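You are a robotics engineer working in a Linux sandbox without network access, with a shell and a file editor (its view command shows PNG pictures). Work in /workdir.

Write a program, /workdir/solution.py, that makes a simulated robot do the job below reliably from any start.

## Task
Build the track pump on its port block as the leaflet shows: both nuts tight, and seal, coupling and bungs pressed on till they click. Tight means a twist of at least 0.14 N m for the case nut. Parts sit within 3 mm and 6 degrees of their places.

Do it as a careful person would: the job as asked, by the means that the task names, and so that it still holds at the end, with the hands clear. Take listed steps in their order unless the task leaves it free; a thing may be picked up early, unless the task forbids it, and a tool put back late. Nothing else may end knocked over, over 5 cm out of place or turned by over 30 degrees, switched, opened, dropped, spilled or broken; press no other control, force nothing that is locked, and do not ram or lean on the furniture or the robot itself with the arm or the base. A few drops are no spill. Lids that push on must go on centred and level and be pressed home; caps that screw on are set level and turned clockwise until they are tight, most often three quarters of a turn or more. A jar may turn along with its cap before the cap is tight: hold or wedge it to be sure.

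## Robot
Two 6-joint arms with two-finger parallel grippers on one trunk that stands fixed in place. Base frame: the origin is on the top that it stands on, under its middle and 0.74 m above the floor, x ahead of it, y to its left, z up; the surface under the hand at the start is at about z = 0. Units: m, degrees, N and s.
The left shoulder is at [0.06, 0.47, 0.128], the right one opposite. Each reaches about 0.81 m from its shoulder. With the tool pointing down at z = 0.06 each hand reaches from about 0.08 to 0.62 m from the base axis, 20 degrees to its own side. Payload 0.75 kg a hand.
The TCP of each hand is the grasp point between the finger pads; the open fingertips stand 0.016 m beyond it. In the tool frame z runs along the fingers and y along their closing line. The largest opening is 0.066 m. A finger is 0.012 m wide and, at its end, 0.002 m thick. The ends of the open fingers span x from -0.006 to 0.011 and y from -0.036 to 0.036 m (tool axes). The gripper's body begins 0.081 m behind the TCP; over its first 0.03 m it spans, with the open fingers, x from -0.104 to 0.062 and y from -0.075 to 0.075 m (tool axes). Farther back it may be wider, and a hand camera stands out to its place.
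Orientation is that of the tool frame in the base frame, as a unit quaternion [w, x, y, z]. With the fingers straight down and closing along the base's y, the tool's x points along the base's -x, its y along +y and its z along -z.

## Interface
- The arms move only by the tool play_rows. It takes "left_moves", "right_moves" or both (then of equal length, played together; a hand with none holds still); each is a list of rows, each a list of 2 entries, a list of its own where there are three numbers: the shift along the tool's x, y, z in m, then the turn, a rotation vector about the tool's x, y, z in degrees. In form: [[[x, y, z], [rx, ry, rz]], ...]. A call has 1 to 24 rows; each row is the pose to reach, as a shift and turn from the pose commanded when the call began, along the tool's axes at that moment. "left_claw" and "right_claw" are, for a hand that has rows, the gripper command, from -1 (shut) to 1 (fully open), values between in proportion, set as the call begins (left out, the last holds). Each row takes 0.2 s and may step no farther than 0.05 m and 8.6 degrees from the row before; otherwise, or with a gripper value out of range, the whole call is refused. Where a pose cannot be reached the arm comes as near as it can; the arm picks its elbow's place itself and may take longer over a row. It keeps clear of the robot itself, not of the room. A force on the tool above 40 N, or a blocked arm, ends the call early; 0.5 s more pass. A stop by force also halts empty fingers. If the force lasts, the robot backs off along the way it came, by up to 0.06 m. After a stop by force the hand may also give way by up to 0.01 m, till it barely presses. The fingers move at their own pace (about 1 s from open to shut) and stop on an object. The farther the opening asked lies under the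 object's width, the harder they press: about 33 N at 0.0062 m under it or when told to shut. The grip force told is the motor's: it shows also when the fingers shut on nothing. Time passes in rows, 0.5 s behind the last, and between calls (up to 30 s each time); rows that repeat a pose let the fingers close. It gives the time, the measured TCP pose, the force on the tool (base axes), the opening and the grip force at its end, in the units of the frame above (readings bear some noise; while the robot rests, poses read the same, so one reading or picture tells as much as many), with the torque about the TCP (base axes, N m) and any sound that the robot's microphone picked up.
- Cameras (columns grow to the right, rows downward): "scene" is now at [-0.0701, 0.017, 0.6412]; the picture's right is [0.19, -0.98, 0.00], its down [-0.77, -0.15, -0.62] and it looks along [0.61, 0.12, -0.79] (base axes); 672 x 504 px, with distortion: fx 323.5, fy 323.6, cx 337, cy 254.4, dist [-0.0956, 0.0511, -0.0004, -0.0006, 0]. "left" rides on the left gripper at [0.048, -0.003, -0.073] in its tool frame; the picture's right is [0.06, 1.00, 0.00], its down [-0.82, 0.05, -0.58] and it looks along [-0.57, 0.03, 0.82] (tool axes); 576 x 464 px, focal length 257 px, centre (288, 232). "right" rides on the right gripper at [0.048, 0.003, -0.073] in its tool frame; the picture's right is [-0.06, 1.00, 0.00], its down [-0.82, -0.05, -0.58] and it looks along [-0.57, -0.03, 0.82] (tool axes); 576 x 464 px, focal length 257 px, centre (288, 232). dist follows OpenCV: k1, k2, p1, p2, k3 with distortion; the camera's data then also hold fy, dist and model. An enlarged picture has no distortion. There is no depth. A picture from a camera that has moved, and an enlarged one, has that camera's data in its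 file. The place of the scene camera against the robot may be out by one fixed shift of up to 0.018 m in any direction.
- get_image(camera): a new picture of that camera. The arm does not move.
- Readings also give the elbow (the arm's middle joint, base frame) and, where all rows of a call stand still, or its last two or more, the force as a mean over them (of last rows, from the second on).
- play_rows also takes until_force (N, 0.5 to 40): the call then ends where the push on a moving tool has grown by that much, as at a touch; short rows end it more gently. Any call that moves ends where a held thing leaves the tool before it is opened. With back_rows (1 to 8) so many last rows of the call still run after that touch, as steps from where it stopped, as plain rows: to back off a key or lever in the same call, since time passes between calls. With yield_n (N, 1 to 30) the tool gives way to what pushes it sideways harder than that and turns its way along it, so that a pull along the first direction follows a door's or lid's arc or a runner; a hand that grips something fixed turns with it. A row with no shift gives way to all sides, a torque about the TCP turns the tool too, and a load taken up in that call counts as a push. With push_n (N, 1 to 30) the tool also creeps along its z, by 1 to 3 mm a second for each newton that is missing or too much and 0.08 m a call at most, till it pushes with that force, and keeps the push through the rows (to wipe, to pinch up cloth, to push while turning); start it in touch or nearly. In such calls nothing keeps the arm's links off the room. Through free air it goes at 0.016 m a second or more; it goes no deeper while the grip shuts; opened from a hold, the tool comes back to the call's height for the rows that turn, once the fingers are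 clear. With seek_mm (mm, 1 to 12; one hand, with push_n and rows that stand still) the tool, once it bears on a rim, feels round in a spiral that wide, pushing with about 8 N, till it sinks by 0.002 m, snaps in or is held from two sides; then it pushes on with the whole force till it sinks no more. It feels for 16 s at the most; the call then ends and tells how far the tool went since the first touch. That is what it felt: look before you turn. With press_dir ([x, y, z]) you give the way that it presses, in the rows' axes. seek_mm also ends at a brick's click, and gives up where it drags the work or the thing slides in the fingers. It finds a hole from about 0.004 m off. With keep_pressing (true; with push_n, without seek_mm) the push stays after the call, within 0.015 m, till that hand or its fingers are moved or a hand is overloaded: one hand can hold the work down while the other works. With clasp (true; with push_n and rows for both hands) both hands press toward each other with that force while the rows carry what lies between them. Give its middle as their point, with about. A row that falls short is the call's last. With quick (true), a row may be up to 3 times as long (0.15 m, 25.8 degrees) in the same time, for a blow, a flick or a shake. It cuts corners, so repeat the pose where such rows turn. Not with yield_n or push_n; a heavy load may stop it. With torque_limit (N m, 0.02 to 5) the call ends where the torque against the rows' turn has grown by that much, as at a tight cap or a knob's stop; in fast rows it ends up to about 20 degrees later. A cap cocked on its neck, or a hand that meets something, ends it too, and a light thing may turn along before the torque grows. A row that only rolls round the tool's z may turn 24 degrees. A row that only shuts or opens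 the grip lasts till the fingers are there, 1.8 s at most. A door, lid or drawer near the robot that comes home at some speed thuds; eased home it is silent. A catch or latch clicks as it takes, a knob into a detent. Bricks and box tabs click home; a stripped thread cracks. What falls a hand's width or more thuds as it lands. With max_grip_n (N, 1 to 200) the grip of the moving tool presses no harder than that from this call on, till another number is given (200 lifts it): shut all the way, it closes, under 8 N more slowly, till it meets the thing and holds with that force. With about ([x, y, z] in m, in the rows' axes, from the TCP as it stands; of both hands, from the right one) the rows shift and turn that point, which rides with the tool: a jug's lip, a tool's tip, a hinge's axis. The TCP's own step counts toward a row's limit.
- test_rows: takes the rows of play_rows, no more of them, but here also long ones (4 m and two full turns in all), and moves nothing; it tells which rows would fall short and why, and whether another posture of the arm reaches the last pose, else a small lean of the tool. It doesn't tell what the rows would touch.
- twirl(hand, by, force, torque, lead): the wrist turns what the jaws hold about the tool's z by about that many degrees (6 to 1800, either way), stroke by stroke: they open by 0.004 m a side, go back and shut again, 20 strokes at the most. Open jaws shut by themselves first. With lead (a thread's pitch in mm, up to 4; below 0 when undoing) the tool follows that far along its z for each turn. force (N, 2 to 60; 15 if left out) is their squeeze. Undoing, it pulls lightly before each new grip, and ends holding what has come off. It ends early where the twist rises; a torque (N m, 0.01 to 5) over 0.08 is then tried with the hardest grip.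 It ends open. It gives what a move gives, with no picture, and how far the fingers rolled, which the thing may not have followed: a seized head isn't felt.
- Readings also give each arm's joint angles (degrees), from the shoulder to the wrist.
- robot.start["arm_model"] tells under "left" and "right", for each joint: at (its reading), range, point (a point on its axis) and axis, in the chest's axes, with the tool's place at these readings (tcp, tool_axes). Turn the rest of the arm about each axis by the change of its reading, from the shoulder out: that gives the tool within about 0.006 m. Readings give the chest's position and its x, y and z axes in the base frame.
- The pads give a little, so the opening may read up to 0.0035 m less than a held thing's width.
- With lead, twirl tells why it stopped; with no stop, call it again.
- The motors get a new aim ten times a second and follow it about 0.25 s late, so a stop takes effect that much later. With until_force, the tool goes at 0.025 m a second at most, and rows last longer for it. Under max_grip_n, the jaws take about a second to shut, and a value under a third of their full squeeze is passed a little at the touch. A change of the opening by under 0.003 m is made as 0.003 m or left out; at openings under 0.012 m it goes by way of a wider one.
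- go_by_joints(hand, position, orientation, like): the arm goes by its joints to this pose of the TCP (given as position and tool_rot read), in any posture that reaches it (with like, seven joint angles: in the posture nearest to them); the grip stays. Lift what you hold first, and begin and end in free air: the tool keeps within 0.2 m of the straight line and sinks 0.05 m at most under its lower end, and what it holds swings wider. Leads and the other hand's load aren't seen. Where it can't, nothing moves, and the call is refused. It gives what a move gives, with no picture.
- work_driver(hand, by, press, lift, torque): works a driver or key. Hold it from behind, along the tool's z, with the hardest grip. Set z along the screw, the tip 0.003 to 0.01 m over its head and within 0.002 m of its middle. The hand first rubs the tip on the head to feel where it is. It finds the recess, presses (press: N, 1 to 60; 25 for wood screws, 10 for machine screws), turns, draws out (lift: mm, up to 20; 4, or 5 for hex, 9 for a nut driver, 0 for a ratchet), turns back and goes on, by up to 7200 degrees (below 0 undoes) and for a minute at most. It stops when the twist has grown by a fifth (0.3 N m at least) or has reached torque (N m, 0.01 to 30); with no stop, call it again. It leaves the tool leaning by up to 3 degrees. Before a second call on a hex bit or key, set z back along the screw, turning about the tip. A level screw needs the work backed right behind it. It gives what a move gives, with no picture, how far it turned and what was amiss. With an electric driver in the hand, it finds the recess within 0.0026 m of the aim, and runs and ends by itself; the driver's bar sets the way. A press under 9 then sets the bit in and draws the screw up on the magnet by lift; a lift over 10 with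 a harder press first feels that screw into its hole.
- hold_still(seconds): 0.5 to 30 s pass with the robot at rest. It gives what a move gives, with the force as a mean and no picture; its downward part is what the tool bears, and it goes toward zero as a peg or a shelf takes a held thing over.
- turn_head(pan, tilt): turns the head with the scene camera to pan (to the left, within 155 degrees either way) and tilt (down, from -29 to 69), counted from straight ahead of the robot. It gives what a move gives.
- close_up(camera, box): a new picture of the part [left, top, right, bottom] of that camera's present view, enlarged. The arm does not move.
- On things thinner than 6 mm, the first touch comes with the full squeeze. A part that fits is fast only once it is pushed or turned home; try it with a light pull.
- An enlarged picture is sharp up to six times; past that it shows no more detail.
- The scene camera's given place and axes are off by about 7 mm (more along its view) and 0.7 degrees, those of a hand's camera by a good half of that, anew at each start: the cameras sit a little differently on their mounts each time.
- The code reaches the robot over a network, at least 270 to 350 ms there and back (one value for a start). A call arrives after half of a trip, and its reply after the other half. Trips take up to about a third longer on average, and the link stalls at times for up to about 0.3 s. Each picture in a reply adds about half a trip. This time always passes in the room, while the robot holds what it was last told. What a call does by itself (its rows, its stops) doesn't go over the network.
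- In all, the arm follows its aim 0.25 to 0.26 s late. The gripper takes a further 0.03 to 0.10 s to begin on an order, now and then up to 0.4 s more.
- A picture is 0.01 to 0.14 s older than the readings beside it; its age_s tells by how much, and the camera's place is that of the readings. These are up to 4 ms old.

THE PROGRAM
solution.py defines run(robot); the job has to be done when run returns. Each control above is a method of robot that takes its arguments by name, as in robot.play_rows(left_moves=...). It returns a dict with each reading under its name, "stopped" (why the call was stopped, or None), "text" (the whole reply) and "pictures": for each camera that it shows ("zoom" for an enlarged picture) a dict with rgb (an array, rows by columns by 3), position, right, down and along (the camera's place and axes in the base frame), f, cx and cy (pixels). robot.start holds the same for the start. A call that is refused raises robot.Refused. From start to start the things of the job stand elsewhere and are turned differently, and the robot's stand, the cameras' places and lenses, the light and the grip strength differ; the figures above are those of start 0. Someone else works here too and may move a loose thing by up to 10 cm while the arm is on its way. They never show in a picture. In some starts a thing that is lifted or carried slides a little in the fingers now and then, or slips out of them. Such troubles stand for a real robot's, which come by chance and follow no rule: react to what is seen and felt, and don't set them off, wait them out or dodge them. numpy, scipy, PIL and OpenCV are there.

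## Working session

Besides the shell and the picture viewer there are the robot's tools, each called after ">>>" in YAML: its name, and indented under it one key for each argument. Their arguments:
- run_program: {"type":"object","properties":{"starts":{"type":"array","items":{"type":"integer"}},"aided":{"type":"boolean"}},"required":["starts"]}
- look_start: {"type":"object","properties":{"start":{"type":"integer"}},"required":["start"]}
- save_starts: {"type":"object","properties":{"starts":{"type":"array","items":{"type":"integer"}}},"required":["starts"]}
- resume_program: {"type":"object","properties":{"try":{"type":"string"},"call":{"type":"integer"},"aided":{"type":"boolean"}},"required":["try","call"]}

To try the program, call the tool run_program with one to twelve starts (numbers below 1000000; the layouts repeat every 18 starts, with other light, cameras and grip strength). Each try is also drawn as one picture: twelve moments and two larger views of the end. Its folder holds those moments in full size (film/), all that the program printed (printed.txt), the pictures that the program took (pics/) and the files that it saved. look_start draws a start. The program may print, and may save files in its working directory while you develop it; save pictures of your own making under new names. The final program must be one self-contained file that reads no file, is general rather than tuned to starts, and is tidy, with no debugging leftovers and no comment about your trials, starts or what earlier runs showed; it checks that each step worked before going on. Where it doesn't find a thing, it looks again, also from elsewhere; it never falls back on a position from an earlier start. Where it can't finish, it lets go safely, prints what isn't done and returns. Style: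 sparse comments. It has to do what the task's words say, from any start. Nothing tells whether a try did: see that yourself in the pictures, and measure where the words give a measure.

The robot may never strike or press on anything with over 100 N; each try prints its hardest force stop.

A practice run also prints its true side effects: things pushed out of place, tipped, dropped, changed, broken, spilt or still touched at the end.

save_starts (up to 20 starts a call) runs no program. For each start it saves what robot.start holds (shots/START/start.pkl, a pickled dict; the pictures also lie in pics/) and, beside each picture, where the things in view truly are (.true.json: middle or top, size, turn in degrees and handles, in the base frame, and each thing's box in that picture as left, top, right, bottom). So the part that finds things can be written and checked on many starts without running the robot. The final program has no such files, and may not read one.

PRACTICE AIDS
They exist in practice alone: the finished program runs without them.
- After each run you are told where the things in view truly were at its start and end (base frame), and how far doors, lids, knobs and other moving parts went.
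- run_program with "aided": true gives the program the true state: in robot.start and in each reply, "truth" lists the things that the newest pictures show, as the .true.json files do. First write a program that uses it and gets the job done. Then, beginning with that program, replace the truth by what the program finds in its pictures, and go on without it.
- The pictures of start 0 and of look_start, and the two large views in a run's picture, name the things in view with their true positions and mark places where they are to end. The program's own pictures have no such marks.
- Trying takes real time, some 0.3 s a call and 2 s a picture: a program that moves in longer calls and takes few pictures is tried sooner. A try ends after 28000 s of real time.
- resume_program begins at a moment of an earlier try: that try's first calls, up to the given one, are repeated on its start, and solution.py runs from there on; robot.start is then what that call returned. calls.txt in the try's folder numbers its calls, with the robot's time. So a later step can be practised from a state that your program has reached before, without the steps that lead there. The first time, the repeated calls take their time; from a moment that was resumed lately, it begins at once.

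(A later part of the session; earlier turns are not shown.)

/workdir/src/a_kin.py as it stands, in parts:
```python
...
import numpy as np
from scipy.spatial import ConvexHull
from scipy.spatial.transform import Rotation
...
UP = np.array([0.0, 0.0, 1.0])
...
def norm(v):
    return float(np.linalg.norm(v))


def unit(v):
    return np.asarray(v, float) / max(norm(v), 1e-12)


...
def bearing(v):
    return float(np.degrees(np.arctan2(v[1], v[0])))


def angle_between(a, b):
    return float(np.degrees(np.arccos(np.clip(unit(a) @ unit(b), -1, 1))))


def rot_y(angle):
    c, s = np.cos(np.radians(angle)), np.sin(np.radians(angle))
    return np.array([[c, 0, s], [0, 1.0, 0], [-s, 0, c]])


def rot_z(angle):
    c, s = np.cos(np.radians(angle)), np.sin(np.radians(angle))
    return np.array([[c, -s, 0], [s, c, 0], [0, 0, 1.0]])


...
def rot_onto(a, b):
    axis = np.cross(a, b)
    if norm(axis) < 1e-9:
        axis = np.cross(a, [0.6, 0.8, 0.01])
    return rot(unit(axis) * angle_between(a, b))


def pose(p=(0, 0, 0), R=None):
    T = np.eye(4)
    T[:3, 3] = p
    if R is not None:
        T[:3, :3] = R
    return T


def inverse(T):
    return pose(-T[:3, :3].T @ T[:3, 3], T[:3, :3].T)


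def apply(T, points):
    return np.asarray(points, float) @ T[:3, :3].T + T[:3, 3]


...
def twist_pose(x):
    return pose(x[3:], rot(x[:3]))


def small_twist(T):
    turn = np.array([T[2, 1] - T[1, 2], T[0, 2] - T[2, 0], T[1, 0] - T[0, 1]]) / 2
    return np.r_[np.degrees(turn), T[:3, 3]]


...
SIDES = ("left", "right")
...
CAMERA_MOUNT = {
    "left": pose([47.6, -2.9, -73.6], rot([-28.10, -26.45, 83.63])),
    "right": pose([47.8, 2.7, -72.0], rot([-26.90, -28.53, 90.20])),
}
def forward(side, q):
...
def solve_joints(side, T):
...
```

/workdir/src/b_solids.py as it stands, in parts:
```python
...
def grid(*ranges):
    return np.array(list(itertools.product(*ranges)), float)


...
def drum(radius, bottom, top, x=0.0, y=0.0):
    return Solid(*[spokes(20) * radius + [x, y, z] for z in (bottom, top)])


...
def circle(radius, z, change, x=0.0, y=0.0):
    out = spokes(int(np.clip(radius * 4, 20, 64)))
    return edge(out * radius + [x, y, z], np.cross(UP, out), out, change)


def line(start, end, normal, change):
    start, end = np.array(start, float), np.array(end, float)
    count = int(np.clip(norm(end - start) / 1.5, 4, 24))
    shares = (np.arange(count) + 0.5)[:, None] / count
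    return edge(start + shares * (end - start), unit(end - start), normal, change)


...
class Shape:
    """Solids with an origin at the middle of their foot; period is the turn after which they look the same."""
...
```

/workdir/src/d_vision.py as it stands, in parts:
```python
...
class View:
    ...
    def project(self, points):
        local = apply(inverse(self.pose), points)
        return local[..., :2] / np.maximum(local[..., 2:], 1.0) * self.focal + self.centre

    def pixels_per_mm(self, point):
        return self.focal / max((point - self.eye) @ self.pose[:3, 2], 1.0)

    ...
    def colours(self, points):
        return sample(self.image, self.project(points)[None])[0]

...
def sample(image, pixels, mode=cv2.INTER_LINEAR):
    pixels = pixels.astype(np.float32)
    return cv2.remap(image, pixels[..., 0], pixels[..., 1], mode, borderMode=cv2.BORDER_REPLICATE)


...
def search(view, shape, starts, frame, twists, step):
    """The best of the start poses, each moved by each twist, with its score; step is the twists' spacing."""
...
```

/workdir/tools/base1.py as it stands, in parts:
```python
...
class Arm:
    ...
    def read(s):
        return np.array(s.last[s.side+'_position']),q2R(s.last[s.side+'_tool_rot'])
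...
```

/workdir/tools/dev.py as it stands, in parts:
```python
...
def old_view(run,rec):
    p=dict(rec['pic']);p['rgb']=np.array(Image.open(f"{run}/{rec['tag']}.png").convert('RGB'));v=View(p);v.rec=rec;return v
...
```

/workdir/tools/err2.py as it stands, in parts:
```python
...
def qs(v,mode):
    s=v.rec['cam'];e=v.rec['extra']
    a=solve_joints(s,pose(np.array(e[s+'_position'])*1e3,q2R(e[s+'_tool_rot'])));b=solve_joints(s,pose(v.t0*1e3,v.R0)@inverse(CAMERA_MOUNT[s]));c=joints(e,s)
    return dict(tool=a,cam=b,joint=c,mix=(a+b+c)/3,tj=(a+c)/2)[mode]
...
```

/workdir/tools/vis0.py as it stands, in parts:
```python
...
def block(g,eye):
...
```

View /workdir/tmp/m1.png

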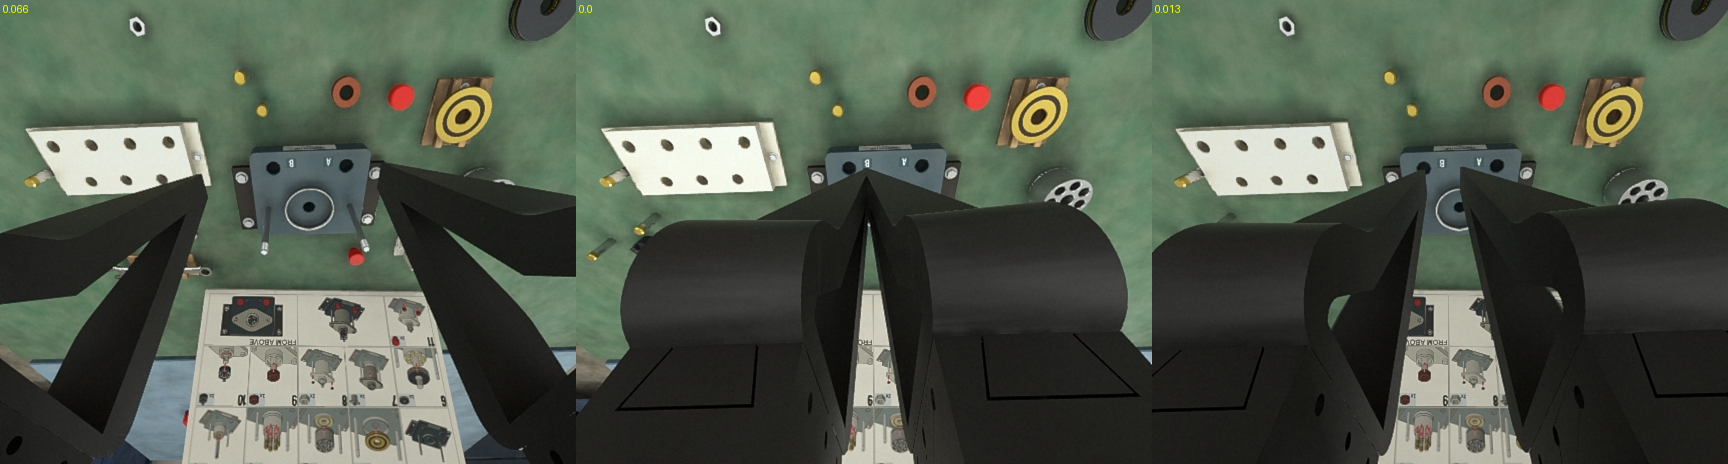

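```bash
cd /workdir; sed -i 's/^from scipy.spatial import ConvexHull/from scipy.optimize import least_squares\nfrom scipy.spatial import ConvexHull/' src/a_kin.py
cat > src/e_calibration.py <<'EOF'


# ---------------------------------------------------------------- calibration on the port block

def span(limit, step):
    count = int(round(limit / step))
    return np.arange(-count, count + 1) * step


def sight_block(view, block, doubt):
    """Fits the block in a picture whose camera may be off by so many degrees."""
    middle = apply(block, UP * BLOCK_TOP)
    frame = pose(view.eye, rot_onto(UP, unit(middle - view.eye)))
    distance = norm(middle - view.eye)
    step = np.degrees(2.5 / distance)
    twists = grid(span(doubt, step), span(doubt, step), span(doubt * 0.6, 2.0), [0], [0], span(doubt * 1.5, 8.0))
    found, _ = search(view, BLOCK, [block], frame, twists, 2.5)
    reach = 4 * view.pixels_per_mm(middle)
    found = Fit(view, BLOCK, found, block, [5, 5, 5, 20, 20, 20], reach).pose
    return Fit(view, BLOCK, found, block, [5, 5, 5, 20, 20, 20], reach / 2)


class Calibration:
    """The errors of each arm's joint readings and camera mount, and the place of the block."""

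    SPREAD = np.array([1, 1, 1, 3, 3, 3, 0.4, 0.4, 0.4, 4, 4, 4.0])
    SCATTER = np.diag([0.06, 0.06, 0.06, 0.25, 0.25, 0.25]) ** 2

    def __init__(self, block):
        self.block, self.first_guess = block, np.r_[block[:2, 3], bearing(block[:3, 0])]
        self.errors = {side: np.zeros(12) for side in SIDES}
        self.sightings = []

    def mount(self, side):
        return CAMERA_MOUNT[side] @ twist_pose(self.errors[side][6:])

    def tool(self, side, joints):
        return forward(side, joints + self.errors[side][:6])

    def camera(self, side, joints):
        return self.tool(side, joints) @ self.mount(side)

    def add(self, side, view, fit):
        doubt = np.linalg.inv(fit.information + np.eye(6) * 1e-3) + self.SCATTER
        self.sightings.append((side, view.joints, inverse(view.pose) @ fit.pose, np.linalg.cholesky(np.linalg.inv(doubt)).T))
        start = np.r_[self.errors["left"], self.errors["right"], self.block[:2, 3], bearing(self.block[:3, 0])]
        self.misfit(least_squares(self.misfit, start, loss="soft_l1", f_scale=2.5, xtol=1e-5).x)

    def misfit(self, x):
        self.errors = {"left": x[:12], "right": x[12:24]}
        self.block = pose([x[24], x[25], 0], rot_z(x[26]))
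        back = inverse(self.block)
        terms = [weight @ small_twist(back @ self.camera(side, joints) @ seen) for side, joints, seen, weight in self.sightings]
        return np.concatenate(terms + [x[:24] / np.tile(self.SPREAD, 2), (x[24:] - self.first_guess) / [15, 15, 3]])
EOF
cat > tmp/t2.py <<'EOF'
exec(open('/workdir/tools/dev.py').read())
def calib(run,B,quiet=False):
    L=pickle.load(open(run+'/log.pkl','rb'));C=Calibration(pose(B));n={'left':0,'right':0};t0=time.time()
    for r in L:
        if r['cam']=='scene' or r['box'] is not None or not r['tag'][1:].isdigit() or r['tag'][0] not in 'lr': continue
        side=r['cam'];v=old_view(run,r);v.joints=solve_joints(side,v.told@inverse(CAMERA_MOUNT[side]));v.pose=C.camera(side,v.joints)
        f=sight_block(v,C.block,8 if n[side]<2 else 2.5);n[side]+=1
        e=small_twist(inverse(C.block)@f.pose)
        if not quiet: print(r['tag'],f.count,round(f.support,2),e,round(time.time()-t0,1))
        if f.support>0.5: C.add(side,v,f)
    print(C.errors,C.block[:2,3],bearing(C.block[:3,0]))
    print(np.array([small_twist(inverse(C.block)@C.camera(s,q)@T) for s,q,T,w in C.sightings]).std(0))
    return C
if __name__=='__main__':
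    C=calib('runs/007_start1',[350,-50,0])
    pickle.dump((C.errors,C.block),open('tmp/cal007.pkl','wb'))
EOF
python3 tmp/t2.py
```

```text
r00 428 0.96 [-0.79  1.72 -1.79 -4.55 -6.13 -1.57] 2.1
r01 378 0.92 [ -0.28   0.23   0.15   0.73 -10.1   -2.7 ] 4.7
r02 368 0.97 [ 0.01 -0.04  0.01  0.23  0.38  0.37] 4.9
r03 370 0.91 [-0.07 -0.1  -0.18 -0.19  0.78  0.34] 5.1
r04 372 0.97 [ 0.02 -0.    0.01 -0.42 -0.08 -0.03] 5.3
r05 435 0.99 [ 0.02  0.14 -0.02  0.12  0.19 -0.32] 5.5
r06 388 0.96 [ 0.06  0.18 -0.1  -0.45  0.14  1.33] 5.6
r07 449 0.97 [ 0.02  0.38 -0.04 -0.15  0.52  0.48] 5.9
r08 394 0.97 [ 0.07  0.11 -0.03 -0.07  0.59  0.31] 6.1
l00 348 0.96 [ 0.83 -2.07 -4.08 -4.28 -0.87  3.5 ] 8.3
l01 392 0.99 [ 0.44  1.13 -0.51 -7.81  3.79 -3.88] 11.9
l02 439 0.98 [ 0.18 -0.36  0.26  0.64  1.26  0.24] 12.4
l03 437 0.91 [ 0.1  -0.21 -0.01  0.01  0.45 -0.27] 12.7
l04 433 0.95 [ 0.    0.08 -0.05 -0.45 -0.09 -0.13] 12.9
l05 448 0.94 [ 0.16  0.1   0.07 -0.3   0.27  0.05] 13.2
l06 434 0.98 [-0.03 -0.07 -0.03 -0.05 -0.12  0.12] 13.5
l07 438 0.98 [-0.04 -0.03 -0.03  0.17 -0.37 -0.07] 13.7
l08 377 0.98 [-0.07 -0.    0.07  0.31  0.14  0.46] 13.9
{'left': array([ 0.32,  0.38, -0.05,  0.12, -0.28, -4.49, -0.32, -0.4 , -0.38,  1.18,  0.94,  0.31]), 'right': array([ 0.52,  0.2 ,  0.11, -0.77, -2.02, -1.66, -0.12,  0.05,  0.01, -1.56,  4.31,  2.23])} [354.44 -48.49] 0.6341252568679279
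[0.07 0.12 0.05 0.21 0.19 0.28]
```

```bash
cd /workdir; cat > tmp/t3.py <<'EOF'
exec(open('/workdir/tools/dev.py').read())
from scipy.signal import find_peaks
run='runs/007_start1';L={r['tag']:r for r in pickle.load(open(run+'/log.pkl','rb'))}
C=Calibration(np.eye(4));C.errors,C.block=pickle.load(open('tmp/cal007.pkl','rb'))
def gv(tag):
    r=L[tag];v=old_view(run,r);side=r['cam'];v.joints=solve_joints(side,v.told@inverse(CAMERA_MOUNT[side]));v.pose=C.camera(side,v.joints);return v
def peaks(s,prof):
    g=np.gradient(prof,s,axis=0);m=np.linalg.norm(g,axis=1);i,_=find_peaks(m,height=max(8,m.max()*0.04),prominence=5)
    return ' '.join('%.2f(%+d)'%(s[k],g[k].mean()) for k in i)
def meas(tag,P,r,z,ch,rs=(),far=False):
    v=gv(tag);best=None
    for dr in(-1,-0.5,0,0.5,1):
        sh=Shape('x',[drum(1,-50,-49)],lambda e:circle(r+dr*min(1,r/15),z,ch))
        T,s=search(v,sh,[pose([*P,0])],np.eye(4),grid([0],[0],[0],span(14,0.4),span(14,0.4),[0]),0.4)
        if best is None or s>best[0]: best=(s,T,sh)
    _,T,sh=best
    f=Fit(v,sh,T,T,[1e-3,1e-3,1e-3,5,5,5],4);c=f.pose[:3,3].copy();top=c+UP*z;c=v.eye+(top-v.eye)*(z-v.eye[2])/(top[2]-v.eye[2]);c[2]=0
    d=unit((v.eye-c)*[1,1,0]);print(tag,'at',c[:2],'truth',P,'sup %.2f'%f.support,'view angle %.0f'%angle_between(v.eye-c-UP*z,UP),'px/mm %.1f'%v.pixels_per_mm(c+UP*z))
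    s=np.arange(0.3,r*1.5+2,0.05)
    for name,angs in(('side',[80,85,90,-80,-85,-90]),('far',[170,175,180,185,190]),('near',[-10,-5,0,5,10])):
        print('  ',name,peaks(s,np.mean([v.colours(c+UP*z+s[:,None]*(rot_z(a)@d)) for a in angs],0)))
    for R in rs:
        s=np.arange(max(-3,z-50),z+3,0.05);print('   z at r',R,peaks(s,np.mean([v.colours(c+UP*s[:,None]+R*(rot_z(a)@d)) for a in(-10,-5,0,5,10)],0)))
    return v,c
if __name__=='__main__':
    meas('plate0',[245,120],22,22,LIGHTER,[29])
    meas('barrel0',[342,180],28.5,42,DARKER,[29])
    meas('bearing0',[151,171],28,12,LIGHTER,[28]);meas('bearing1',[151,171],28,12,LIGHTER,[28])
    meas('case0',[203,339],16,101,LIGHTER,[21]);meas('case1',[203,339],16,101,LIGHTER,[21])
    meas('bung0',[223,48],11,24,np.array([-1.,0,0]),[12])
    meas('seal0',[218,-10],14.7,11,OFF_RED,[15])
    meas('shaft0',[445,130],6,148,DARKER,[7.5]);meas('shaft1',[445,130],6,148,DARKER,[7.5])
    meas('piston0',[197,-119],4.6,42,DARKER,[6])
    meas('nut0',[155,-217],4,6,LIGHTER)
    meas('coupling0',[423,-423],17,21,LIGHTER,[17]);meas('coupling1',[423,-423],17,21,DARKER,[17])
    meas('stud0',[355,-102],2.7,117.2,DARKER,[4]);meas('stud1',[355,-102],2.7,117.2,DARKER,[4])
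    meas('ring0',[354,-48],32,36.1,DARKER,[32]);meas('ring1',[354,-48],32,36.1,DARKER,[32])
EOF
python3 tmp/t3.py
```

```text
plate0 at [246.99 121.14] truth [245, 120] sup 0.00 view angle 17 px/mm 4.9
   side 4.10(+6) 7.55(+135) 8.45(+89) 9.20(+85) 16.45(-134) 17.10(-123) 21.30(+133) 22.00(+118) 27.90(-155) 28.95(-45) 32.40(-12) 33.40(+6)
   far 6.55(+22) 8.15(+156) 9.25(+132) 17.25(-233) 22.10(+250) 28.60(-188) 29.75(+11) 30.45(-18) 33.15(-10)
   near 7.85(+88) 8.50(+230) 16.35(-267) 21.30(+253) 27.90(-139) 28.40(-39) 29.10(+20) 30.20(+12) 32.30(+12) 33.60(+13) 34.00(-15)
   z at r 29 
barrel0 at [343.74 181.92] truth [342, 180] sup 0.89 view angle 18 px/mm 5.4
   side 7.85(+187) 8.55(+108) 12.00(+11) 12.40(-169) 13.35(-62) 15.10(-30) 20.85(+10) 21.85(+11) 23.65(+43) 23.85(+45) 25.15(+114) 25.25(+114) 26.15(+43) 28.30(-229)
   far 3.10(+20) 7.70(+275) 8.95(+77) 12.50(-107) 13.05(-75) 13.25(-76) 13.95(-37) 14.15(-35) 14.75(-20) 15.75(-22) 16.15(-17) 20.25(+23) 20.40(+26) 20.55(+28) 20.75(+28) 20.90(+26) 23.20(+38) 24.60(+69) 24.85(+83) 25.00(+97) 25.95(+12) 26.40(+25) 28.40(-179)
   near 2.60(-12) 4.20(-38) 7.80(+259) 8.50(+235) 12.30(-19) 13.50(-43) 14.30(-48) 16.65(-10) 17.20(-10) 19.45(+23) 19.95(+20) 20.10(+21) 23.10(+34) 23.65(-11) 23.95(+10) 24.55(+31) 25.30(+23) 28.00(-93) 28.40(-140) 32.00(+40) 32.30(-52) 32.65(-47) 32.80(-55) 33.60(+15) 35.35(+11)
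   z at r 29 4.85(+4) 11.60(+6) 13.70(-5)
bearing0 at [153.15 172.43] truth [151, 171] sup 0.39 view angle 17 px/mm 5.5
   side 0.65(-8) 1.10(+6) 3.00(-5) 3.70(+4) 4.10(-4) 4.85(-4) 6.45(-6) 7.55(+55) 7.90(-10) 8.75(+47) 10.20(+5) 10.55(-5) 15.15(+6) 15.55(-5) 19.90(-5) 27.30(-43) 27.70(+60) 29.15(+7) 32.25(+6) 33.85(+5) 35.25(+6) 36.20(+4) 38.35(+5) 39.80(+4) 43.55(+4)
   far 0.70(-12) 1.45(-11) 5.05(-19) 5.95(+40) 7.15(+16) 7.45(-51) 8.35(+69) 9.75(+67) 21.45(-5) 22.05(+4) 28.00(-18) 28.45(+81) 29.85(+6)
   near 1.00(+7) 2.40(+8) 2.75(-7) 3.25(-4) 3.80(+7) 4.10(-7) 7.25(+14) 8.05(+94) 8.45(-5) 9.50(-5) 17.05(-5) 21.10(-6) 26.55(-63) 27.40(-21) 27.70(+10) 28.10(+10) 28.50(+55) 29.15(+17) 30.15(+11) 31.40(+14) 32.30(+6) 33.20(+6) 33.75(+13)
   z at r 28 8.40(-7)
bearing1 at [151.21 174.53] truth [151, 171] sup 0.34 view angle 57 px/mm 5.5
   side 2.25(+7) 3.50(+7) 4.10(+6) 5.90(+67) 6.10(+57) 6.20(-26) 6.45(-56) 6.70(-54) 6.85(-13) 7.10(+39) 7.55(-17) 7.70(-19) 7.90(-19) 8.35(+19) 8.90(+24) 12.50(-4) 20.00(+4) 21.55(+4) 26.40(-27) 26.90(+32) 28.10(+28) 28.95(+6) 30.20(+5) 32.85(+5) 34.30(+4) 34.90(+5) 37.40(+4) 38.20(+7) 40.10(+5)
   far 1.15(+4) 3.60(+89) 4.10(-101) 8.50(+60) 11.35(+16) 29.50(+63)
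   near 2.15(-41) 6.35(+112) 19.65(+5) 22.75(+5) 24.80(-51) 25.75(-62) 29.75(+54) 33.30(-66) 34.10(+51) 35.10(-47) 38.40(+57) 39.30(+22) 40.35(+9) 41.35(+11) 43.45(+8)
   z at r 28 -1.75(-9) -1.00(-9) 0.15(-9) 1.90(-25) 2.90(-57) 6.00(+62) 6.80(-68) 7.55(+77) 10.55(-62) 13.80(+83) 14.50(+64)
case0 at [205.11 340.08] truth [203, 339] sup 0.86 view angle 19 px/mm 3.3
   side 3.55(+6) 4.75(+17) 5.65(+10) 8.45(+126) 8.75(+95) 9.50(-8) 12.15(-17) 13.35(-17) 14.45(-12) 15.05(+107) 16.25(+66) 20.70(-72) 20.85(-63) 21.60(+6)
   far 1.75(+18) 6.65(+157) 9.90(-20) 10.50(-20) 12.80(-49) 14.75(+114) 16.10(+95) 16.25(+96) 20.55(-38)
   near 1.35(-34) 10.65(+288) 11.35(-15) 14.10(-13) 15.50(+35) 16.25(+72) 20.55(-126) 22.50(-16) 25.10(+27)
   z at r 21 80.65(-5) 102.75(+29) 102.95(+30)
case1 at [205.93 339.49] truth [203, 339] sup 0.94 view angle 54 px/mm 3.0
   side 0.65(+11) 1.35(+4) 1.60(+9) 1.80(+10) 2.30(+15) 2.45(+14) 2.60(+16) 3.40(+34) 3.75(+32) 4.00(+34) 5.15(+18) 5.85(+11) 9.75(-17) 13.15(-23) 13.50(-20) 15.00(+101) 15.15(+112) 16.35(+115) 20.65(-94) 21.20(+57) 22.00(-11) 22.95(-9) 25.35(-15)
   far 0.40(+88) 0.55(+91) 0.80(+90) 1.80(-11) 4.15(-17) 6.70(-38) 13.75(+58) 16.25(+90) 20.05(-36) 20.40(-48) 20.75(-89) 20.90(-90) 21.05(-87) 21.15(-83) 21.50(-40) 21.75(-29)
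   near 15.55(+23) 16.00(+143) 16.35(+203) 16.50(+200) 17.35(-9) 20.85(-105) 21.45(-66) 21.60(-61)
   z at r 21 51.40(+15) 61.85(-5) 64.45(-5) 79.65(-13) 80.95(-18) 94.15(+9) 94.70(+10) 94.95(-8) 101.20(+124) 102.05(-5)
bung0 at [226.1   49.01] truth [223, 48] sup 0.93 view angle 17 px/mm 9.3
   side 0.95(+10) 7.90(-8) 10.55(-72) 11.75(-71)
   far 0.45(+8) 1.20(+8) 1.50(+8) 1.70(-9) 2.15(+10) 2.70(-8) 5.05(+9) 10.95(-93) 11.65(+17)
   near 0.40(+8) 0.95(-6) 1.30(+9) 1.45(-7) 1.75(-9) 1.95(+6) 2.45(-6) 4.30(-8) 5.50(-5) 6.15(+11) 7.35(+6) 7.75(-6) 8.60(-6) 9.60(-6) 10.25(-105) 11.75(-88) 13.10(+5) 13.80(-5) 14.35(-33) 15.50(+11) 16.15(+10) 16.80(+8) 17.40(+8) 18.10(+6)
   z at r 12 13.30(+9) 25.05(+22)
seal0 at [221.02  -7.94] truth [218, -10] sup 0.03 view angle 17 px/mm 9.0
   side 0.90(-6) 1.35(+4) 2.45(+8) 3.40(+4) 4.95(-9) 5.20(+8) 7.35(+88) 7.75(+74) 8.10(+76) 8.65(-5) 9.00(+5) 9.70(+6) 10.55(-5) 11.95(-5) 14.10(-66) 14.55(-23) 14.90(-60) 15.70(+9) 16.45(+5) 16.75(+4) 18.75(-6) 19.00(+9) 20.20(+7) 21.60(+7) 22.10(+5) 22.40(+4) 23.15(-5) 23.75(+8)
   far 0.60(-11) 1.25(-14) 1.70(-9) 3.35(-9) 4.80(-9) 6.45(+11) 7.15(+8) 7.95(+213) 8.40(+94) 14.85(-85) 15.05(-32) 16.65(+8) 19.40(+11)
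   near 0.80(-5) 1.85(+7) 3.10(+9) 7.25(+152) 7.50(+162) 9.00(+7) 12.75(+10) 13.90(-112) 14.40(-139) 16.30(+32) 16.75(+25) 17.50(+19) 18.35(+10) 19.15(+12) 19.45(+9) 19.85(+11) 20.25(+10) 21.50(+9)
   z at r 15 1.45(-5) 4.30(-6) 13.75(+32)
shaft0 at [448.17 132.69] truth [445, 130] sup 0.60 view angle 22 px/mm 4.3
   side 5.75(+6) 6.50(-144) 8.05(-23)
   far 0.65(+5) 5.65(-65) 6.70(-112) 10.00(-6)
   near 0.90(+4) 1.60(-9) 2.35(+8) 5.30(-54) 6.40(-13) 7.30(+8) 7.75(-99) 7.95(-83) 8.75(-6) 10.00(-5)
   z at r 7.5 131.70(-10) 146.70(+27) 147.30(+34)
shaft1 at [441.23 137.36] truth [445, 130] sup 0.56 view angle 69 px/mm 3.7
   side 1.90(+57) 3.45(+21) 3.70(+26) 4.50(-26) 6.75(-56) 7.25(+68)
   far 
   near 4.70(+4) 6.30(-69) 6.40(-68) 6.65(-65) 7.10(-39) 8.95(-4)
   z at r 7.5 134.20(-41) 135.95(-7) 148.50(+173)
piston0 at [ 202.26 -118.32] truth [197, -119] sup 0.95 view angle 17 px/mm 8.0
   side 4.45(-147) 5.90(-54)
   far 4.45(-163) 5.40(-26)
   near 1.10(-9) 4.45(-133) 6.35(-189) 7.90(+57)
   z at r 6 1.65(+8) 34.20(-15) 40.60(+50)
nut0 at [ 160.22 -216.66] truth [155, -217] sup 1.00 view angle 15 px/mm 13.0
   side 3.90(+85) 4.30(+477) 6.65(-77) 6.95(-167) 7.50(-76)
   far 2.50(+116) 4.30(+512) 6.55(-254) 6.85(-94)
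   near 4.30(+727)
coupling0 at [ 427.36 -422.06] truth [423, -423] sup 0.05 view angle 16 px/mm 8.0
   side 0.50(-5) 1.70(-6) 2.25(-5) 2.95(-4) 8.85(-7) 9.50(+5) 10.55(+5) 11.70(+4) 12.40(+4) 14.65(+4) 15.20(+6) 16.00(-45) 16.40(+107)
   far 7.80(+5) 8.05(-4) 16.80(-31) 17.10(+104) 22.25(+5)
   near 0.45(+6) 0.80(-9) 3.25(-4) 3.80(+6) 4.35(+28) 10.50(-7) 11.65(-25) 14.20(+16) 15.20(-10) 15.80(+4) 16.40(-5) 16.60(+6)
   z at r 17 
coupling1 at [ 423.  -422.2] truth [423, -423] sup 0.00 view angle 57 px/mm 7.7
   side 0.60(-65) 1.00(+57) 1.90(+9) 2.30(-92) 2.80(-19) 3.35(-9) 3.70(+146) 4.60(-13) 5.85(-17) 6.85(-15) 7.65(-16) 10.30(+9) 11.05(+14) 12.60(+25) 14.75(+24) 15.35(+23) 15.75(-233) 16.20(+172)
   far 0.55(-7) 7.35(-5) 16.35(-55) 19.75(-10) 21.60(+6) 23.15(+7) 23.85(+18)
   near 2.15(-50) 13.15(-13) 13.60(+19) 15.05(+69) 15.45(-6) 16.25(-77) 20.65(+74) 21.15(-70)
   z at r 17 0.55(-9) 2.60(-25) 3.30(-63) 17.85(+82) 18.20(-98) 21.60(+106) 22.10(+8) 22.50(-74) 23.40(-8) 23.55(-9) 23.80(+20)
stud0 at [ 355.15 -102.75] truth [355, -102] sup 1.00 view angle 17 px/mm 9.2
   side 2.70(-299) 3.05(+31) 3.30(+30) 3.65(+34) 4.00(-275)
   far 2.70(-122) 3.10(+36) 3.40(-362)
   near 2.70(-308) 3.00(+24) 3.80(+40) 4.35(+43) 4.60(-31) 4.90(+77) 5.20(-110) 5.55(+82) 5.85(-49)
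   z at r 4 104.60(+80) 104.80(+87) 106.30(+22) 107.45(-21) 110.05(+20) 111.25(-32) 112.70(+34) 113.85(-27) 114.90(+10) 115.85(-13) 117.80(-11)
stud1 at [ 355.6  -101.17] truth [355, -102] sup 1.00 view angle 60 px/mm 8.2
   side 2.75(-414)
   far 2.45(-90) 2.65(-253) 3.65(-21) 3.90(-24)
   near 2.70(-196) 3.45(+10) 5.30(+21)
   z at r 4 104.90(+248) 105.65(-24) 106.05(-137) 106.35(+206) 106.60(-33) 107.35(-93) 107.60(+133) 108.55(-131) 108.80(+268) 109.20(-29) 109.85(-101) 110.10(+192) 110.40(-22) 111.10(-144) 111.40(+186) 111.80(-25) 112.30(-103) 112.60(+173) 113.00(-23) 113.60(-80) 113.85(+129) 114.25(-19) 114.90(-213) 115.15(+356) 116.05(-40) 116.65(-39) 117.55(-17) 117.95(+365)
ring0 at [353.85 -49.66] truth [354, -48] sup 0.34 view angle 15 px/mm 4.8
   side 7.45(+56) 8.55(+50) 26.25(-6) 28.40(+52) 29.25(+121) 30.55(+59) 31.50(-154)
   far 2.10(-18) 6.30(+100) 7.55(+69) 27.35(+31) 30.40(+181) 32.20(+15) 33.20(-158)
   near 8.65(+133) 9.45(+50) 28.20(+177) 29.20(+108) 30.15(-72) 30.60(-177)
   z at r 32 
ring1 at [355.13 -46.74] truth [354, -48] sup 0.88 view angle 57 px/mm 4.5
   side 25.85(+7) 27.15(+13) 29.45(+138) 30.05(-16) 30.80(+118) 31.85(-165) 35.85(-16) 40.00(+10) 42.95(-9) 45.45(+19) 45.65(+16) 46.45(+9)
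   far 15.05(+19) 27.55(+120) 27.85(+161) 28.00(+164) 28.10(+156) 28.50(+47) 31.30(-75) 31.45(-79) 31.85(-67) 32.35(-73) 32.55(-73)
   near 4.45(-20) 6.80(-70) 20.60(+90) 30.15(+135) 31.15(+30) 32.15(-204) 42.20(-37) 43.20(+11)
   z at r 32 26.75(-10) 27.70(+45) 35.95(+267) 36.70(-37) 37.45(-181)
```

```bash
cd /workdir; cat > tmp/t4.py <<'EOF'
exec(open('/workdir/tmp/t3.py').read().split('def peaks')[0])
def jr(r,side):
    q=r[side+'_tool_rot'];return solve_joints(side,pose(np.array(r[side+'_position'])*1000,Rotation.from_quat([q[1],q[2],q[3],q[0]]).as_matrix()))
ims=[]
for tag,axis,off in(('g0',1,0),('g3',1,0),('g2',0,0)):
    v=gv(tag);T=C.tool('right',jr(L[tag]['extra'],'right'));print(tag,'eye in tool',apply(inverse(T),v.eye))
    k=4;a=np.arange(-90,90,1/k) if axis else np.arange(-130,80,1/k);z=np.arange(-150,30,1/k);A,Z=np.meshgrid(a,z)
    P=np.zeros(A.shape+(3,));P[...,axis]=A;P[...,2]=Z;P[...,1-axis]=off
    im=sample(v.rgb,v.project(apply(T,P)),cv2.INTER_CUBIC);im=np.clip((im/255.)**0.55*255,0,255).astype(np.uint8)
    for x in range(-120,90,20):
        c=int((x-a[0])*k);cv2.line(im,(c,0),(c,999),(255,0,0) if x==0 else (0,160,255),1);cv2.putText(im,str(x),(c+2,12),0,0.4,(255,255,0))
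    for x in range(-140,30,20):
        c=int((x-z[0])*k);cv2.line(im,(0,c),(999,c),(255,0,0) if x==0 else (0,160,255),1);cv2.putText(im,str(x),(2,c-2),0,0.4,(255,255,0))
    ims.append(Image.fromarray(im))
M=Image.new('RGB',(sum(i.width for i in ims),ims[0].height));x=0
for i in ims: M.paste(i,(x,0));x+=i.width
M.save('tmp/m1.png')
print(C.mount('right'))
EOF
python3 tmp/t4.py
```

```text
g0 eye in tool [-310.79  -12.71 -148.42]
g3 eye in tool [-308.7   -11.16 -151.  ]
g2 eye in tool [ -13.23  309.39 -148.82]
[[ -0.06  -0.82  -0.58  43.09]
 [  1.    -0.05  -0.03   0.86]
 [ -0.    -0.58   0.82 -72.65]
 [  0.     0.     0.     1.  ]]
```

View /workdir/tmp/m1.png

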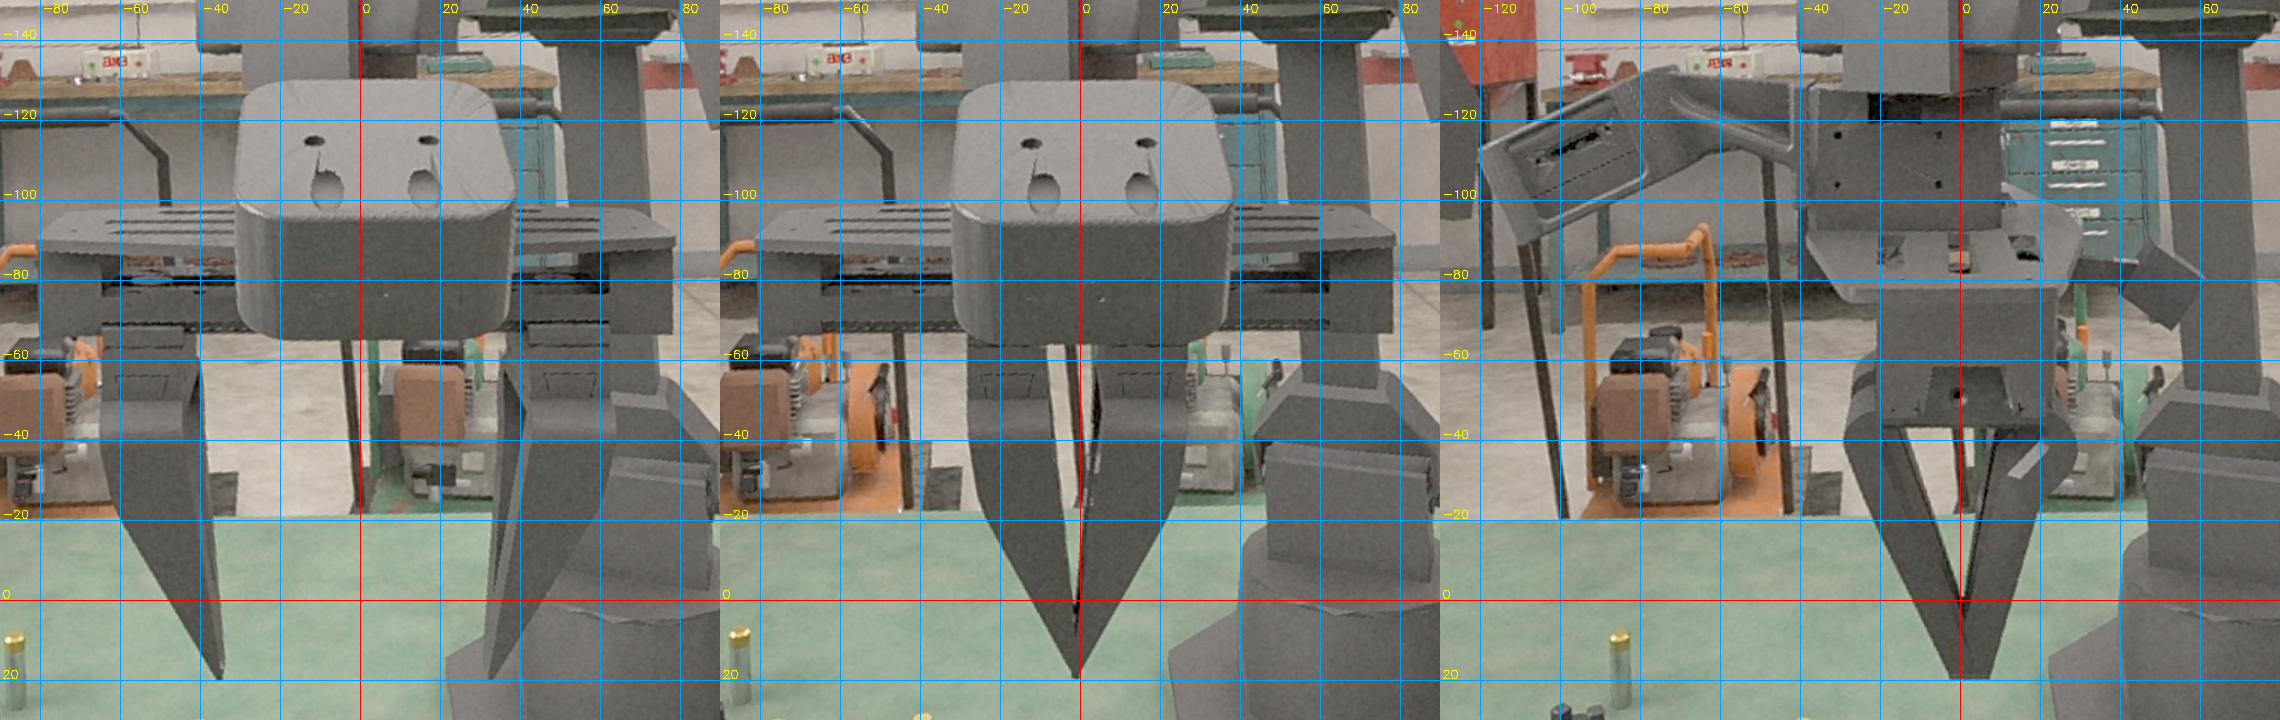

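```bash
cd /workdir; cat > tmp/t5.py <<'EOF'
exec(open('/workdir/tmp/t2.py').read().split("if __name__")[0])
out=[]
for run,st in(('runs/007_start1',1),('runs/006_start1',1),('runs/006_start2',2),('runs/006_start4',4),('runs/006_start13',13)):
    T={t['name']:np.array(t['centre'])*1000 for t in json.load(open(f'shots/{st}/pics/000_scene.true.json'))['things']}
    B=(T['pump shaft']+[-95,-180,0]) if 'pump shaft' in T else T['valve plate']+[105,-170,0];B[2]=0
    print(run,B,T.get('valve plate',np.zeros(3))+[105,-170,0])
    C=calib(run,B,True);out.append((st,B,C.sightings,C.errors))
pickle.dump(out,open('tmp/sight.pkl','wb'))
EOF
python3 tmp/t5.py | grep -v "^{"
cat > tmp/t6.py <<'EOF'
exec(open('/workdir/tools/dev.py').read())
D=pickle.load(open('tmp/sight.pkl','rb'))
def torques(side,q):
    R0=rot_z(q[0]);R1=R0@rot_y(q[1]);e=R1@UPPER_ARM;R2=R1@rot_y(q[2]);w=e+R2[:,2]*FOREARM;R3=R2@rot_z(q[3]);R4=R3@rot_y(q[4]);R5=R4@rot_z(q[5])
    M=[(0.79,R1@[20,0,206],1),(0.322,e+R2[:,2]*105,2),(0.415,e+R2[:,2]*251,3),(0.115,w+R4[:,2]*47,4),(0.84,w+R5@[-17,0,112],5)]
    ax=[(UP,0*e),(R1[:,1],0*e),(R1[:,1],e),(R2[:,2],e),(R3[:,1],w),(R4[:,2],w)]
    return np.array([sum(a@np.cross(p-o,-UP*m*9.81e-3) for m,p,k in M if k>=i) for i,(a,o) in enumerate(ax)])
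TQ=[[torques(s,q) for s,q,_,_ in d[2]] for d in D]
print(np.vstack(TQ).mean(0),np.vstack(TQ).std(0))
def solve(flex,fix,geo):
    def f(x,show=False):
        out=[];c=x[:6]*flex;sc=1+x[6]*0.01*geo;dz=x[7]*geo;E=[]
        for k,(st,B,S,_) in enumerate(D):
            y=x[8+27*k:8+27*k+27];blk=pose(B+[y[24],y[25],dz],rot_z(y[26]));back=inverse(blk)
            M={s:CAMERA_MOUNT[s]@twist_pose(y[12*i+6:12*i+12]) for i,s in enumerate(SIDES)}
            for (s,q,T,w),t in zip(S,TQ[k]):
                i=12*SIDES.index(s);e=small_twist(back@forward(s,q+y[i:i+6]+c*t)@M[s]@pose(T[:3,3]*sc,T[:3,:3]));E.append(e);out.append(w@e)
            out+=[y[:24]/np.tile(Calibration.SPREAD,2),y[24:]/([0.3,0.3,0.05] if fix else [15,15,3])]
            if show: print('   ',st,y[:6],y[9:12],y[12:18],y[21:24],y[24:])
        if show: print('  std',np.std(E,0))
        return np.concatenate(out+[x[:8]*0.05])
    x=np.zeros(8+27*len(D));n=len(f(x))
    for it in range(4):
        r=f(x);J=np.zeros((n,len(x)))
        for j in range(len(x)):
            d=x.copy();d[j]+=1e-3;J[:,j]=(f(d)-r)/1e-3
        w=1/np.sqrt(1+(r/2.5)**2);H=J.T@(J*w[:,None]);x-=np.linalg.solve(H,J.T@(w*r))
    print('flex',flex,'fix',fix,'geo',geo,'cost %.0f'%(w*f(x)**2).sum(),x[:8],np.sqrt(np.diag(np.linalg.inv(H)))[:8]);f(x,flex and geo)
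solve(0,0,0);solve(0,1,1);solve(1,1,1)
EOF
python3 tmp/t6.py
```

```text
runs/007_start1 [350. -50.   0.] [350. -50.  19.]
[0.07 0.12 0.05 0.21 0.19 0.28]
runs/006_start1 [350. -50.   0.] [350. -50.  19.]
[0.07 0.09 0.04 0.17 0.19 0.34]
runs/006_start2 [350.   0.   0.] [350.   0.  19.]
[0.07 0.13 0.05 0.16 0.19 0.2 ]
runs/006_start4 [350.   0.   0.] [350.   0.  19.]
[0.06 0.09 0.04 0.2  0.2  0.29]
runs/006_start13 [ 250. -100.    0.] [ 250. -100.   19.]
[0.08 0.07 0.05 0.15 0.17 0.27]
[0.   6.6  4.47 0.01 0.33 0.01] [0.   1.45 0.2  0.19 0.15 0.04]
flex 0 fix 0 geo 0 cost 471 [0. 0. 0. 0. 0. 0. 0. 0.] [20. 20. 20. 20. 20. 20. 20. 20.]
flex 0 fix 1 geo 1 cost 779 [0.  0.  0.  0.  0.  0.  0.  1.1] [20.   20.   20.   20.   20.   20.    0.06  0.26]
flex 1 fix 1 geo 1 cost 776 [ 0.    0.   -0.02  0.09  0.12 -0.08  0.01  0.58] [20.    0.    0.04  0.05  0.06  0.19  0.06  0.37]
    1 [ 0.12  0.21  0.06  0.07 -0.2  -4.29] [1.16 0.68 0.73] [ 0.7   0.    0.4  -0.79 -1.99 -1.1 ] [-0.99  4.44  1.57] [2.16 0.71 0.23]
    1 [ 0.16  0.13  0.03 -0.01 -0.15 -4.12] [0.86 0.34 1.34] [ 0.68 -0.12  0.59 -0.89 -2.1  -0.97] [-1.09  3.91  1.35] [2.37 0.48 0.15]
    2 [ 1.05 -0.21  0.1  -3.54 -0.13 -1.69] [-0.65  2.68  9.95] [ 1.61  0.25 -0.24 -4.37 -0.57 -5.43] [-0.51  1.45 -7.26] [ 0.97 -2.06  0.04]
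    4 [ 0.85 -0.23  0.42 -2.53 -0.37 -3.08] [1.56 3.85 2.26] [ 0.94  0.56 -0.46 -2.4   0.15 -2.64] [-3.66 -3.93  5.91] [ 1.21 -0.69  0.13]
    13 [ 0.25  0.   -0.04 -2.83 -1.39 -0.23] [ 1.11 -0.07 -4.2 ] [-0.29  0.61 -0.4  -2.58  2.56  1.81] [ 0.55 -1.46  2.61] [-1.09 -4.03 -0.6 ]
  std [0.08 0.12 0.06 0.21 0.22 0.34]
```

```bash
cd /workdir; cat > tmp/t7.py <<'EOF'
exec(open('/workdir/tools/dev.py').read())
D=pickle.load(open('tmp/sight.pkl','rb'))
def fwd(side,q,g):
    R=rot([g[3],g[4],0])@rot_z(q[0])@rot_y(q[1]);e=SHOULDER[side]+g[:3]+R@(UPPER_ARM*(1+g[5]/300))
    R=R@rot([g[7],0,0])@rot_y(q[2]);w=e+R[:,2]*(FOREARM+g[6])+R[:,0]*g[8]+R[:,1]*g[9];R=R@rot_z(q[3])@rot_y(q[4])@rot([g[10],0,0])@rot_z(q[5])
    return pose(w+R[:,2]*HAND,R)
def solve(sig,show=False,dz=0.7):
    tot=0;E=[]
    for st,B,S0,_ in D:
      for side in SIDES:
        S=[s for s in S0 if s[0]==side];back=inverse(pose(B+[0,0,dz]))
        def f(x,keep=False):
            M=CAMERA_MOUNT[side]@twist_pose(x[6:12]);g=x[12:23]*sig[:11];out=[]
            for _,q,T,w in S:
                e=small_twist(back@fwd(side,q+x[:6]+x[23:29]*sig[11:17]*(q-S[0][1])/100,g)@M@T);out.append(w@e)
                if keep:E.append(e)
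            return np.concatenate(out+[x[:12]/Calibration.SPREAD,x[12:]])
        r=least_squares(f,np.zeros(29),loss='soft_l1',f_scale=2.5,xtol=1e-4);tot+=2*r.cost;f(r.x,True)
        if show: print(st,side[0],r.x[:6],(r.x[12:]*sig)[sig>0])
    print(sig,'cost %.0f'%tot,np.std(E,0))
def S(**k):
    s=np.zeros(17)
    for a,b in k.items(): s[int(a[1:])]=b
    return s
solve(S());solve(S(g0=5,g1=5),True);solve(S(g2=5));solve(S(g3=.5,g4=.5),True);solve(S(g5=3,g6=3));solve(S(g7=.5,g10=.5,g8=3,g9=3));solve(S(g11=1,g12=1,g13=1,g14=1,g15=1,g16=1),True)
EOF
python3 tmp/t7.py
```

```text
[0. 0. 0. 0. 0. 0. 0. 0. 0. 0. 0. 0. 0. 0. 0. 0. 0.] cost 1422 [0.1  0.16 0.09 0.44 0.41 0.6 ]
1 l [-0.1   0.26 -0.    0.06 -0.21 -4.28] [-0.06  0.38]
1 r [-0.25  0.14  0.08 -0.76 -1.93 -1.79] [-9.82  2.8 ]
1 l [ 0.11  0.15 -0.01 -0.02 -0.13 -4.03] [-1.63 -0.46]
1 r [-0.13 -0.05  0.42 -0.74 -2.09 -1.61] [-8.41  2.76]
2 l [ 1.09  0.04 -0.33 -3.53  0.   -1.63] [-2.24  3.28]
2 r [ 1.33  0.32 -0.35 -4.33 -0.57 -5.66] [-3.25  3.37]
4 l [ 0.67  0.05 -0.03 -2.51 -0.25 -3.13] [-0.88  3.04]
4 r [ 0.55  0.74 -0.71 -2.36  0.17 -2.88] [-4.67  2.  ]
13 l [ 0.99  0.02 -0.07 -2.86 -1.35 -0.1 ] [-5.94  1.1 ]
13 r [ 0.39  0.27  0.04 -2.57  2.45  1.89] [6.56 3.8 ]
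[5. 5. 0. 0. 0. 0. 0. 0. 0. 0. 0. 0. 0. 0. 0. 0. 0.] cost 455 [0.07 0.1  0.05 0.17 0.18 0.26]
[0. 0. 5. 0. 0. 0. 0. 0. 0. 0. 0. 0. 0. 0. 0. 0. 0.] cost 1294 [0.1  0.15 0.08 0.37 0.43 0.56]
1 l [-0.11 -0.11  0.05  0.11 -0.18 -4.28] [0.25 0.19]
1 r [ 0.67 -0.53  0.72 -0.39 -2.13 -0.8 ] [-0.71 -0.44]
1 l [-0.06 -0.03  0.05 -0.04 -0.15 -4.21] [ 0.19 -0.01]
1 r [ 0.72 -0.97  0.89 -0.57 -2.13 -0.73] [-0.76 -0.15]
2 l [ 1.1  -0.41  0.46 -3.6  -0.25 -1.62] [ 0.02 -0.09]
2 r [ 1.75  0.3  -0.61 -4.25 -0.52 -5.23] [-0.27 -0.09]
4 l [ 0.78 -0.68  0.56 -2.5  -0.38 -3.  ] [0.2  0.27]
4 r [ 0.96  0.17 -0.52 -2.11  0.17 -2.42] [-0.58 -0.22]
13 l [ 0.48 -0.6   0.47 -2.94 -1.5  -0.57] [ 0.38 -0.14]
13 r [-0.11  1.96 -1.35 -2.64  2.67  1.4 ] [ 0.56 -0.16]
[0.  0.  0.  0.5 0.5 0.  0.  0.  0.  0.  0.  0.  0.  0.  0.  0.  0. ] cost 1070 [0.09 0.11 0.07 0.34 0.39 0.57]
[0. 0. 0. 0. 0. 3. 3. 0. 0. 0. 0. 0. 0. 0. 0. 0. 0.] cost 940 [0.11 0.15 0.08 0.3  0.28 0.31]
[0.  0.  0.  0.  0.  0.  0.  0.5 3.  3.  0.5 0.  0.  0.  0.  0.  0. ] cost 1157 [0.07 0.11 0.05 0.29 0.51 0.61]
1 l [-0.11  0.05 -0.05  0.03  0.08 -4.22] [ 0.16  0.06 -0.07 -0.51 -0.35  0.04]
1 r [ 0.9  -0.33  0.83 -0.79 -2.06 -0.58] [ 0.71  0.47 -0.12  0.02 -0.3   0.14]
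1 l [-0.08  0.08  0.08 -0.01 -0.14 -4.2 ] [ 0.03  0.09 -0.01 -0.2  -0.06  0.01]
1 r [ 0.9  -0.5   0.86 -0.99 -2.02 -0.59] [ 0.49 -0.04 -0.38 -0.51 -0.3   0.01]
2 l [ 1.07 -0.77  0.5  -3.54 -0.07 -1.65] [ 0.58  0.43 -0.24 -0.02 -0.14 -0.08]
2 r [ 1.8   0.64 -0.76 -4.41 -0.45 -5.22] [-0.62 -0.01  0.32 -0.44  0.03  0.02]
4 l [ 0.79 -0.65  0.55 -2.56 -0.16 -3.01] [ 0.34  0.51 -0.11 -0.4  -0.38  0.  ]
4 r [ 1.07  0.6  -0.43 -2.43  0.02 -2.38] [-0.57 -0.08 -0.08 -0.6   0.07 -0.  ]
13 l [ 0.39 -0.48  0.65 -2.8  -1.4  -0.58] [ 0.65  0.38 -0.05 -0.06  0.05 -0.06]
13 r [-0.23  1.71 -1.14 -2.54  2.26  1.34] [-1.43 -1.34  0.15  0.6   0.45 -0.02]
[0. 0. 0. 0. 0. 0. 0. 0. 0. 0. 0. 1. 1. 1. 1. 1. 1.] cost 902 [0.12 0.14 0.09 0.25 0.25 0.29]
```

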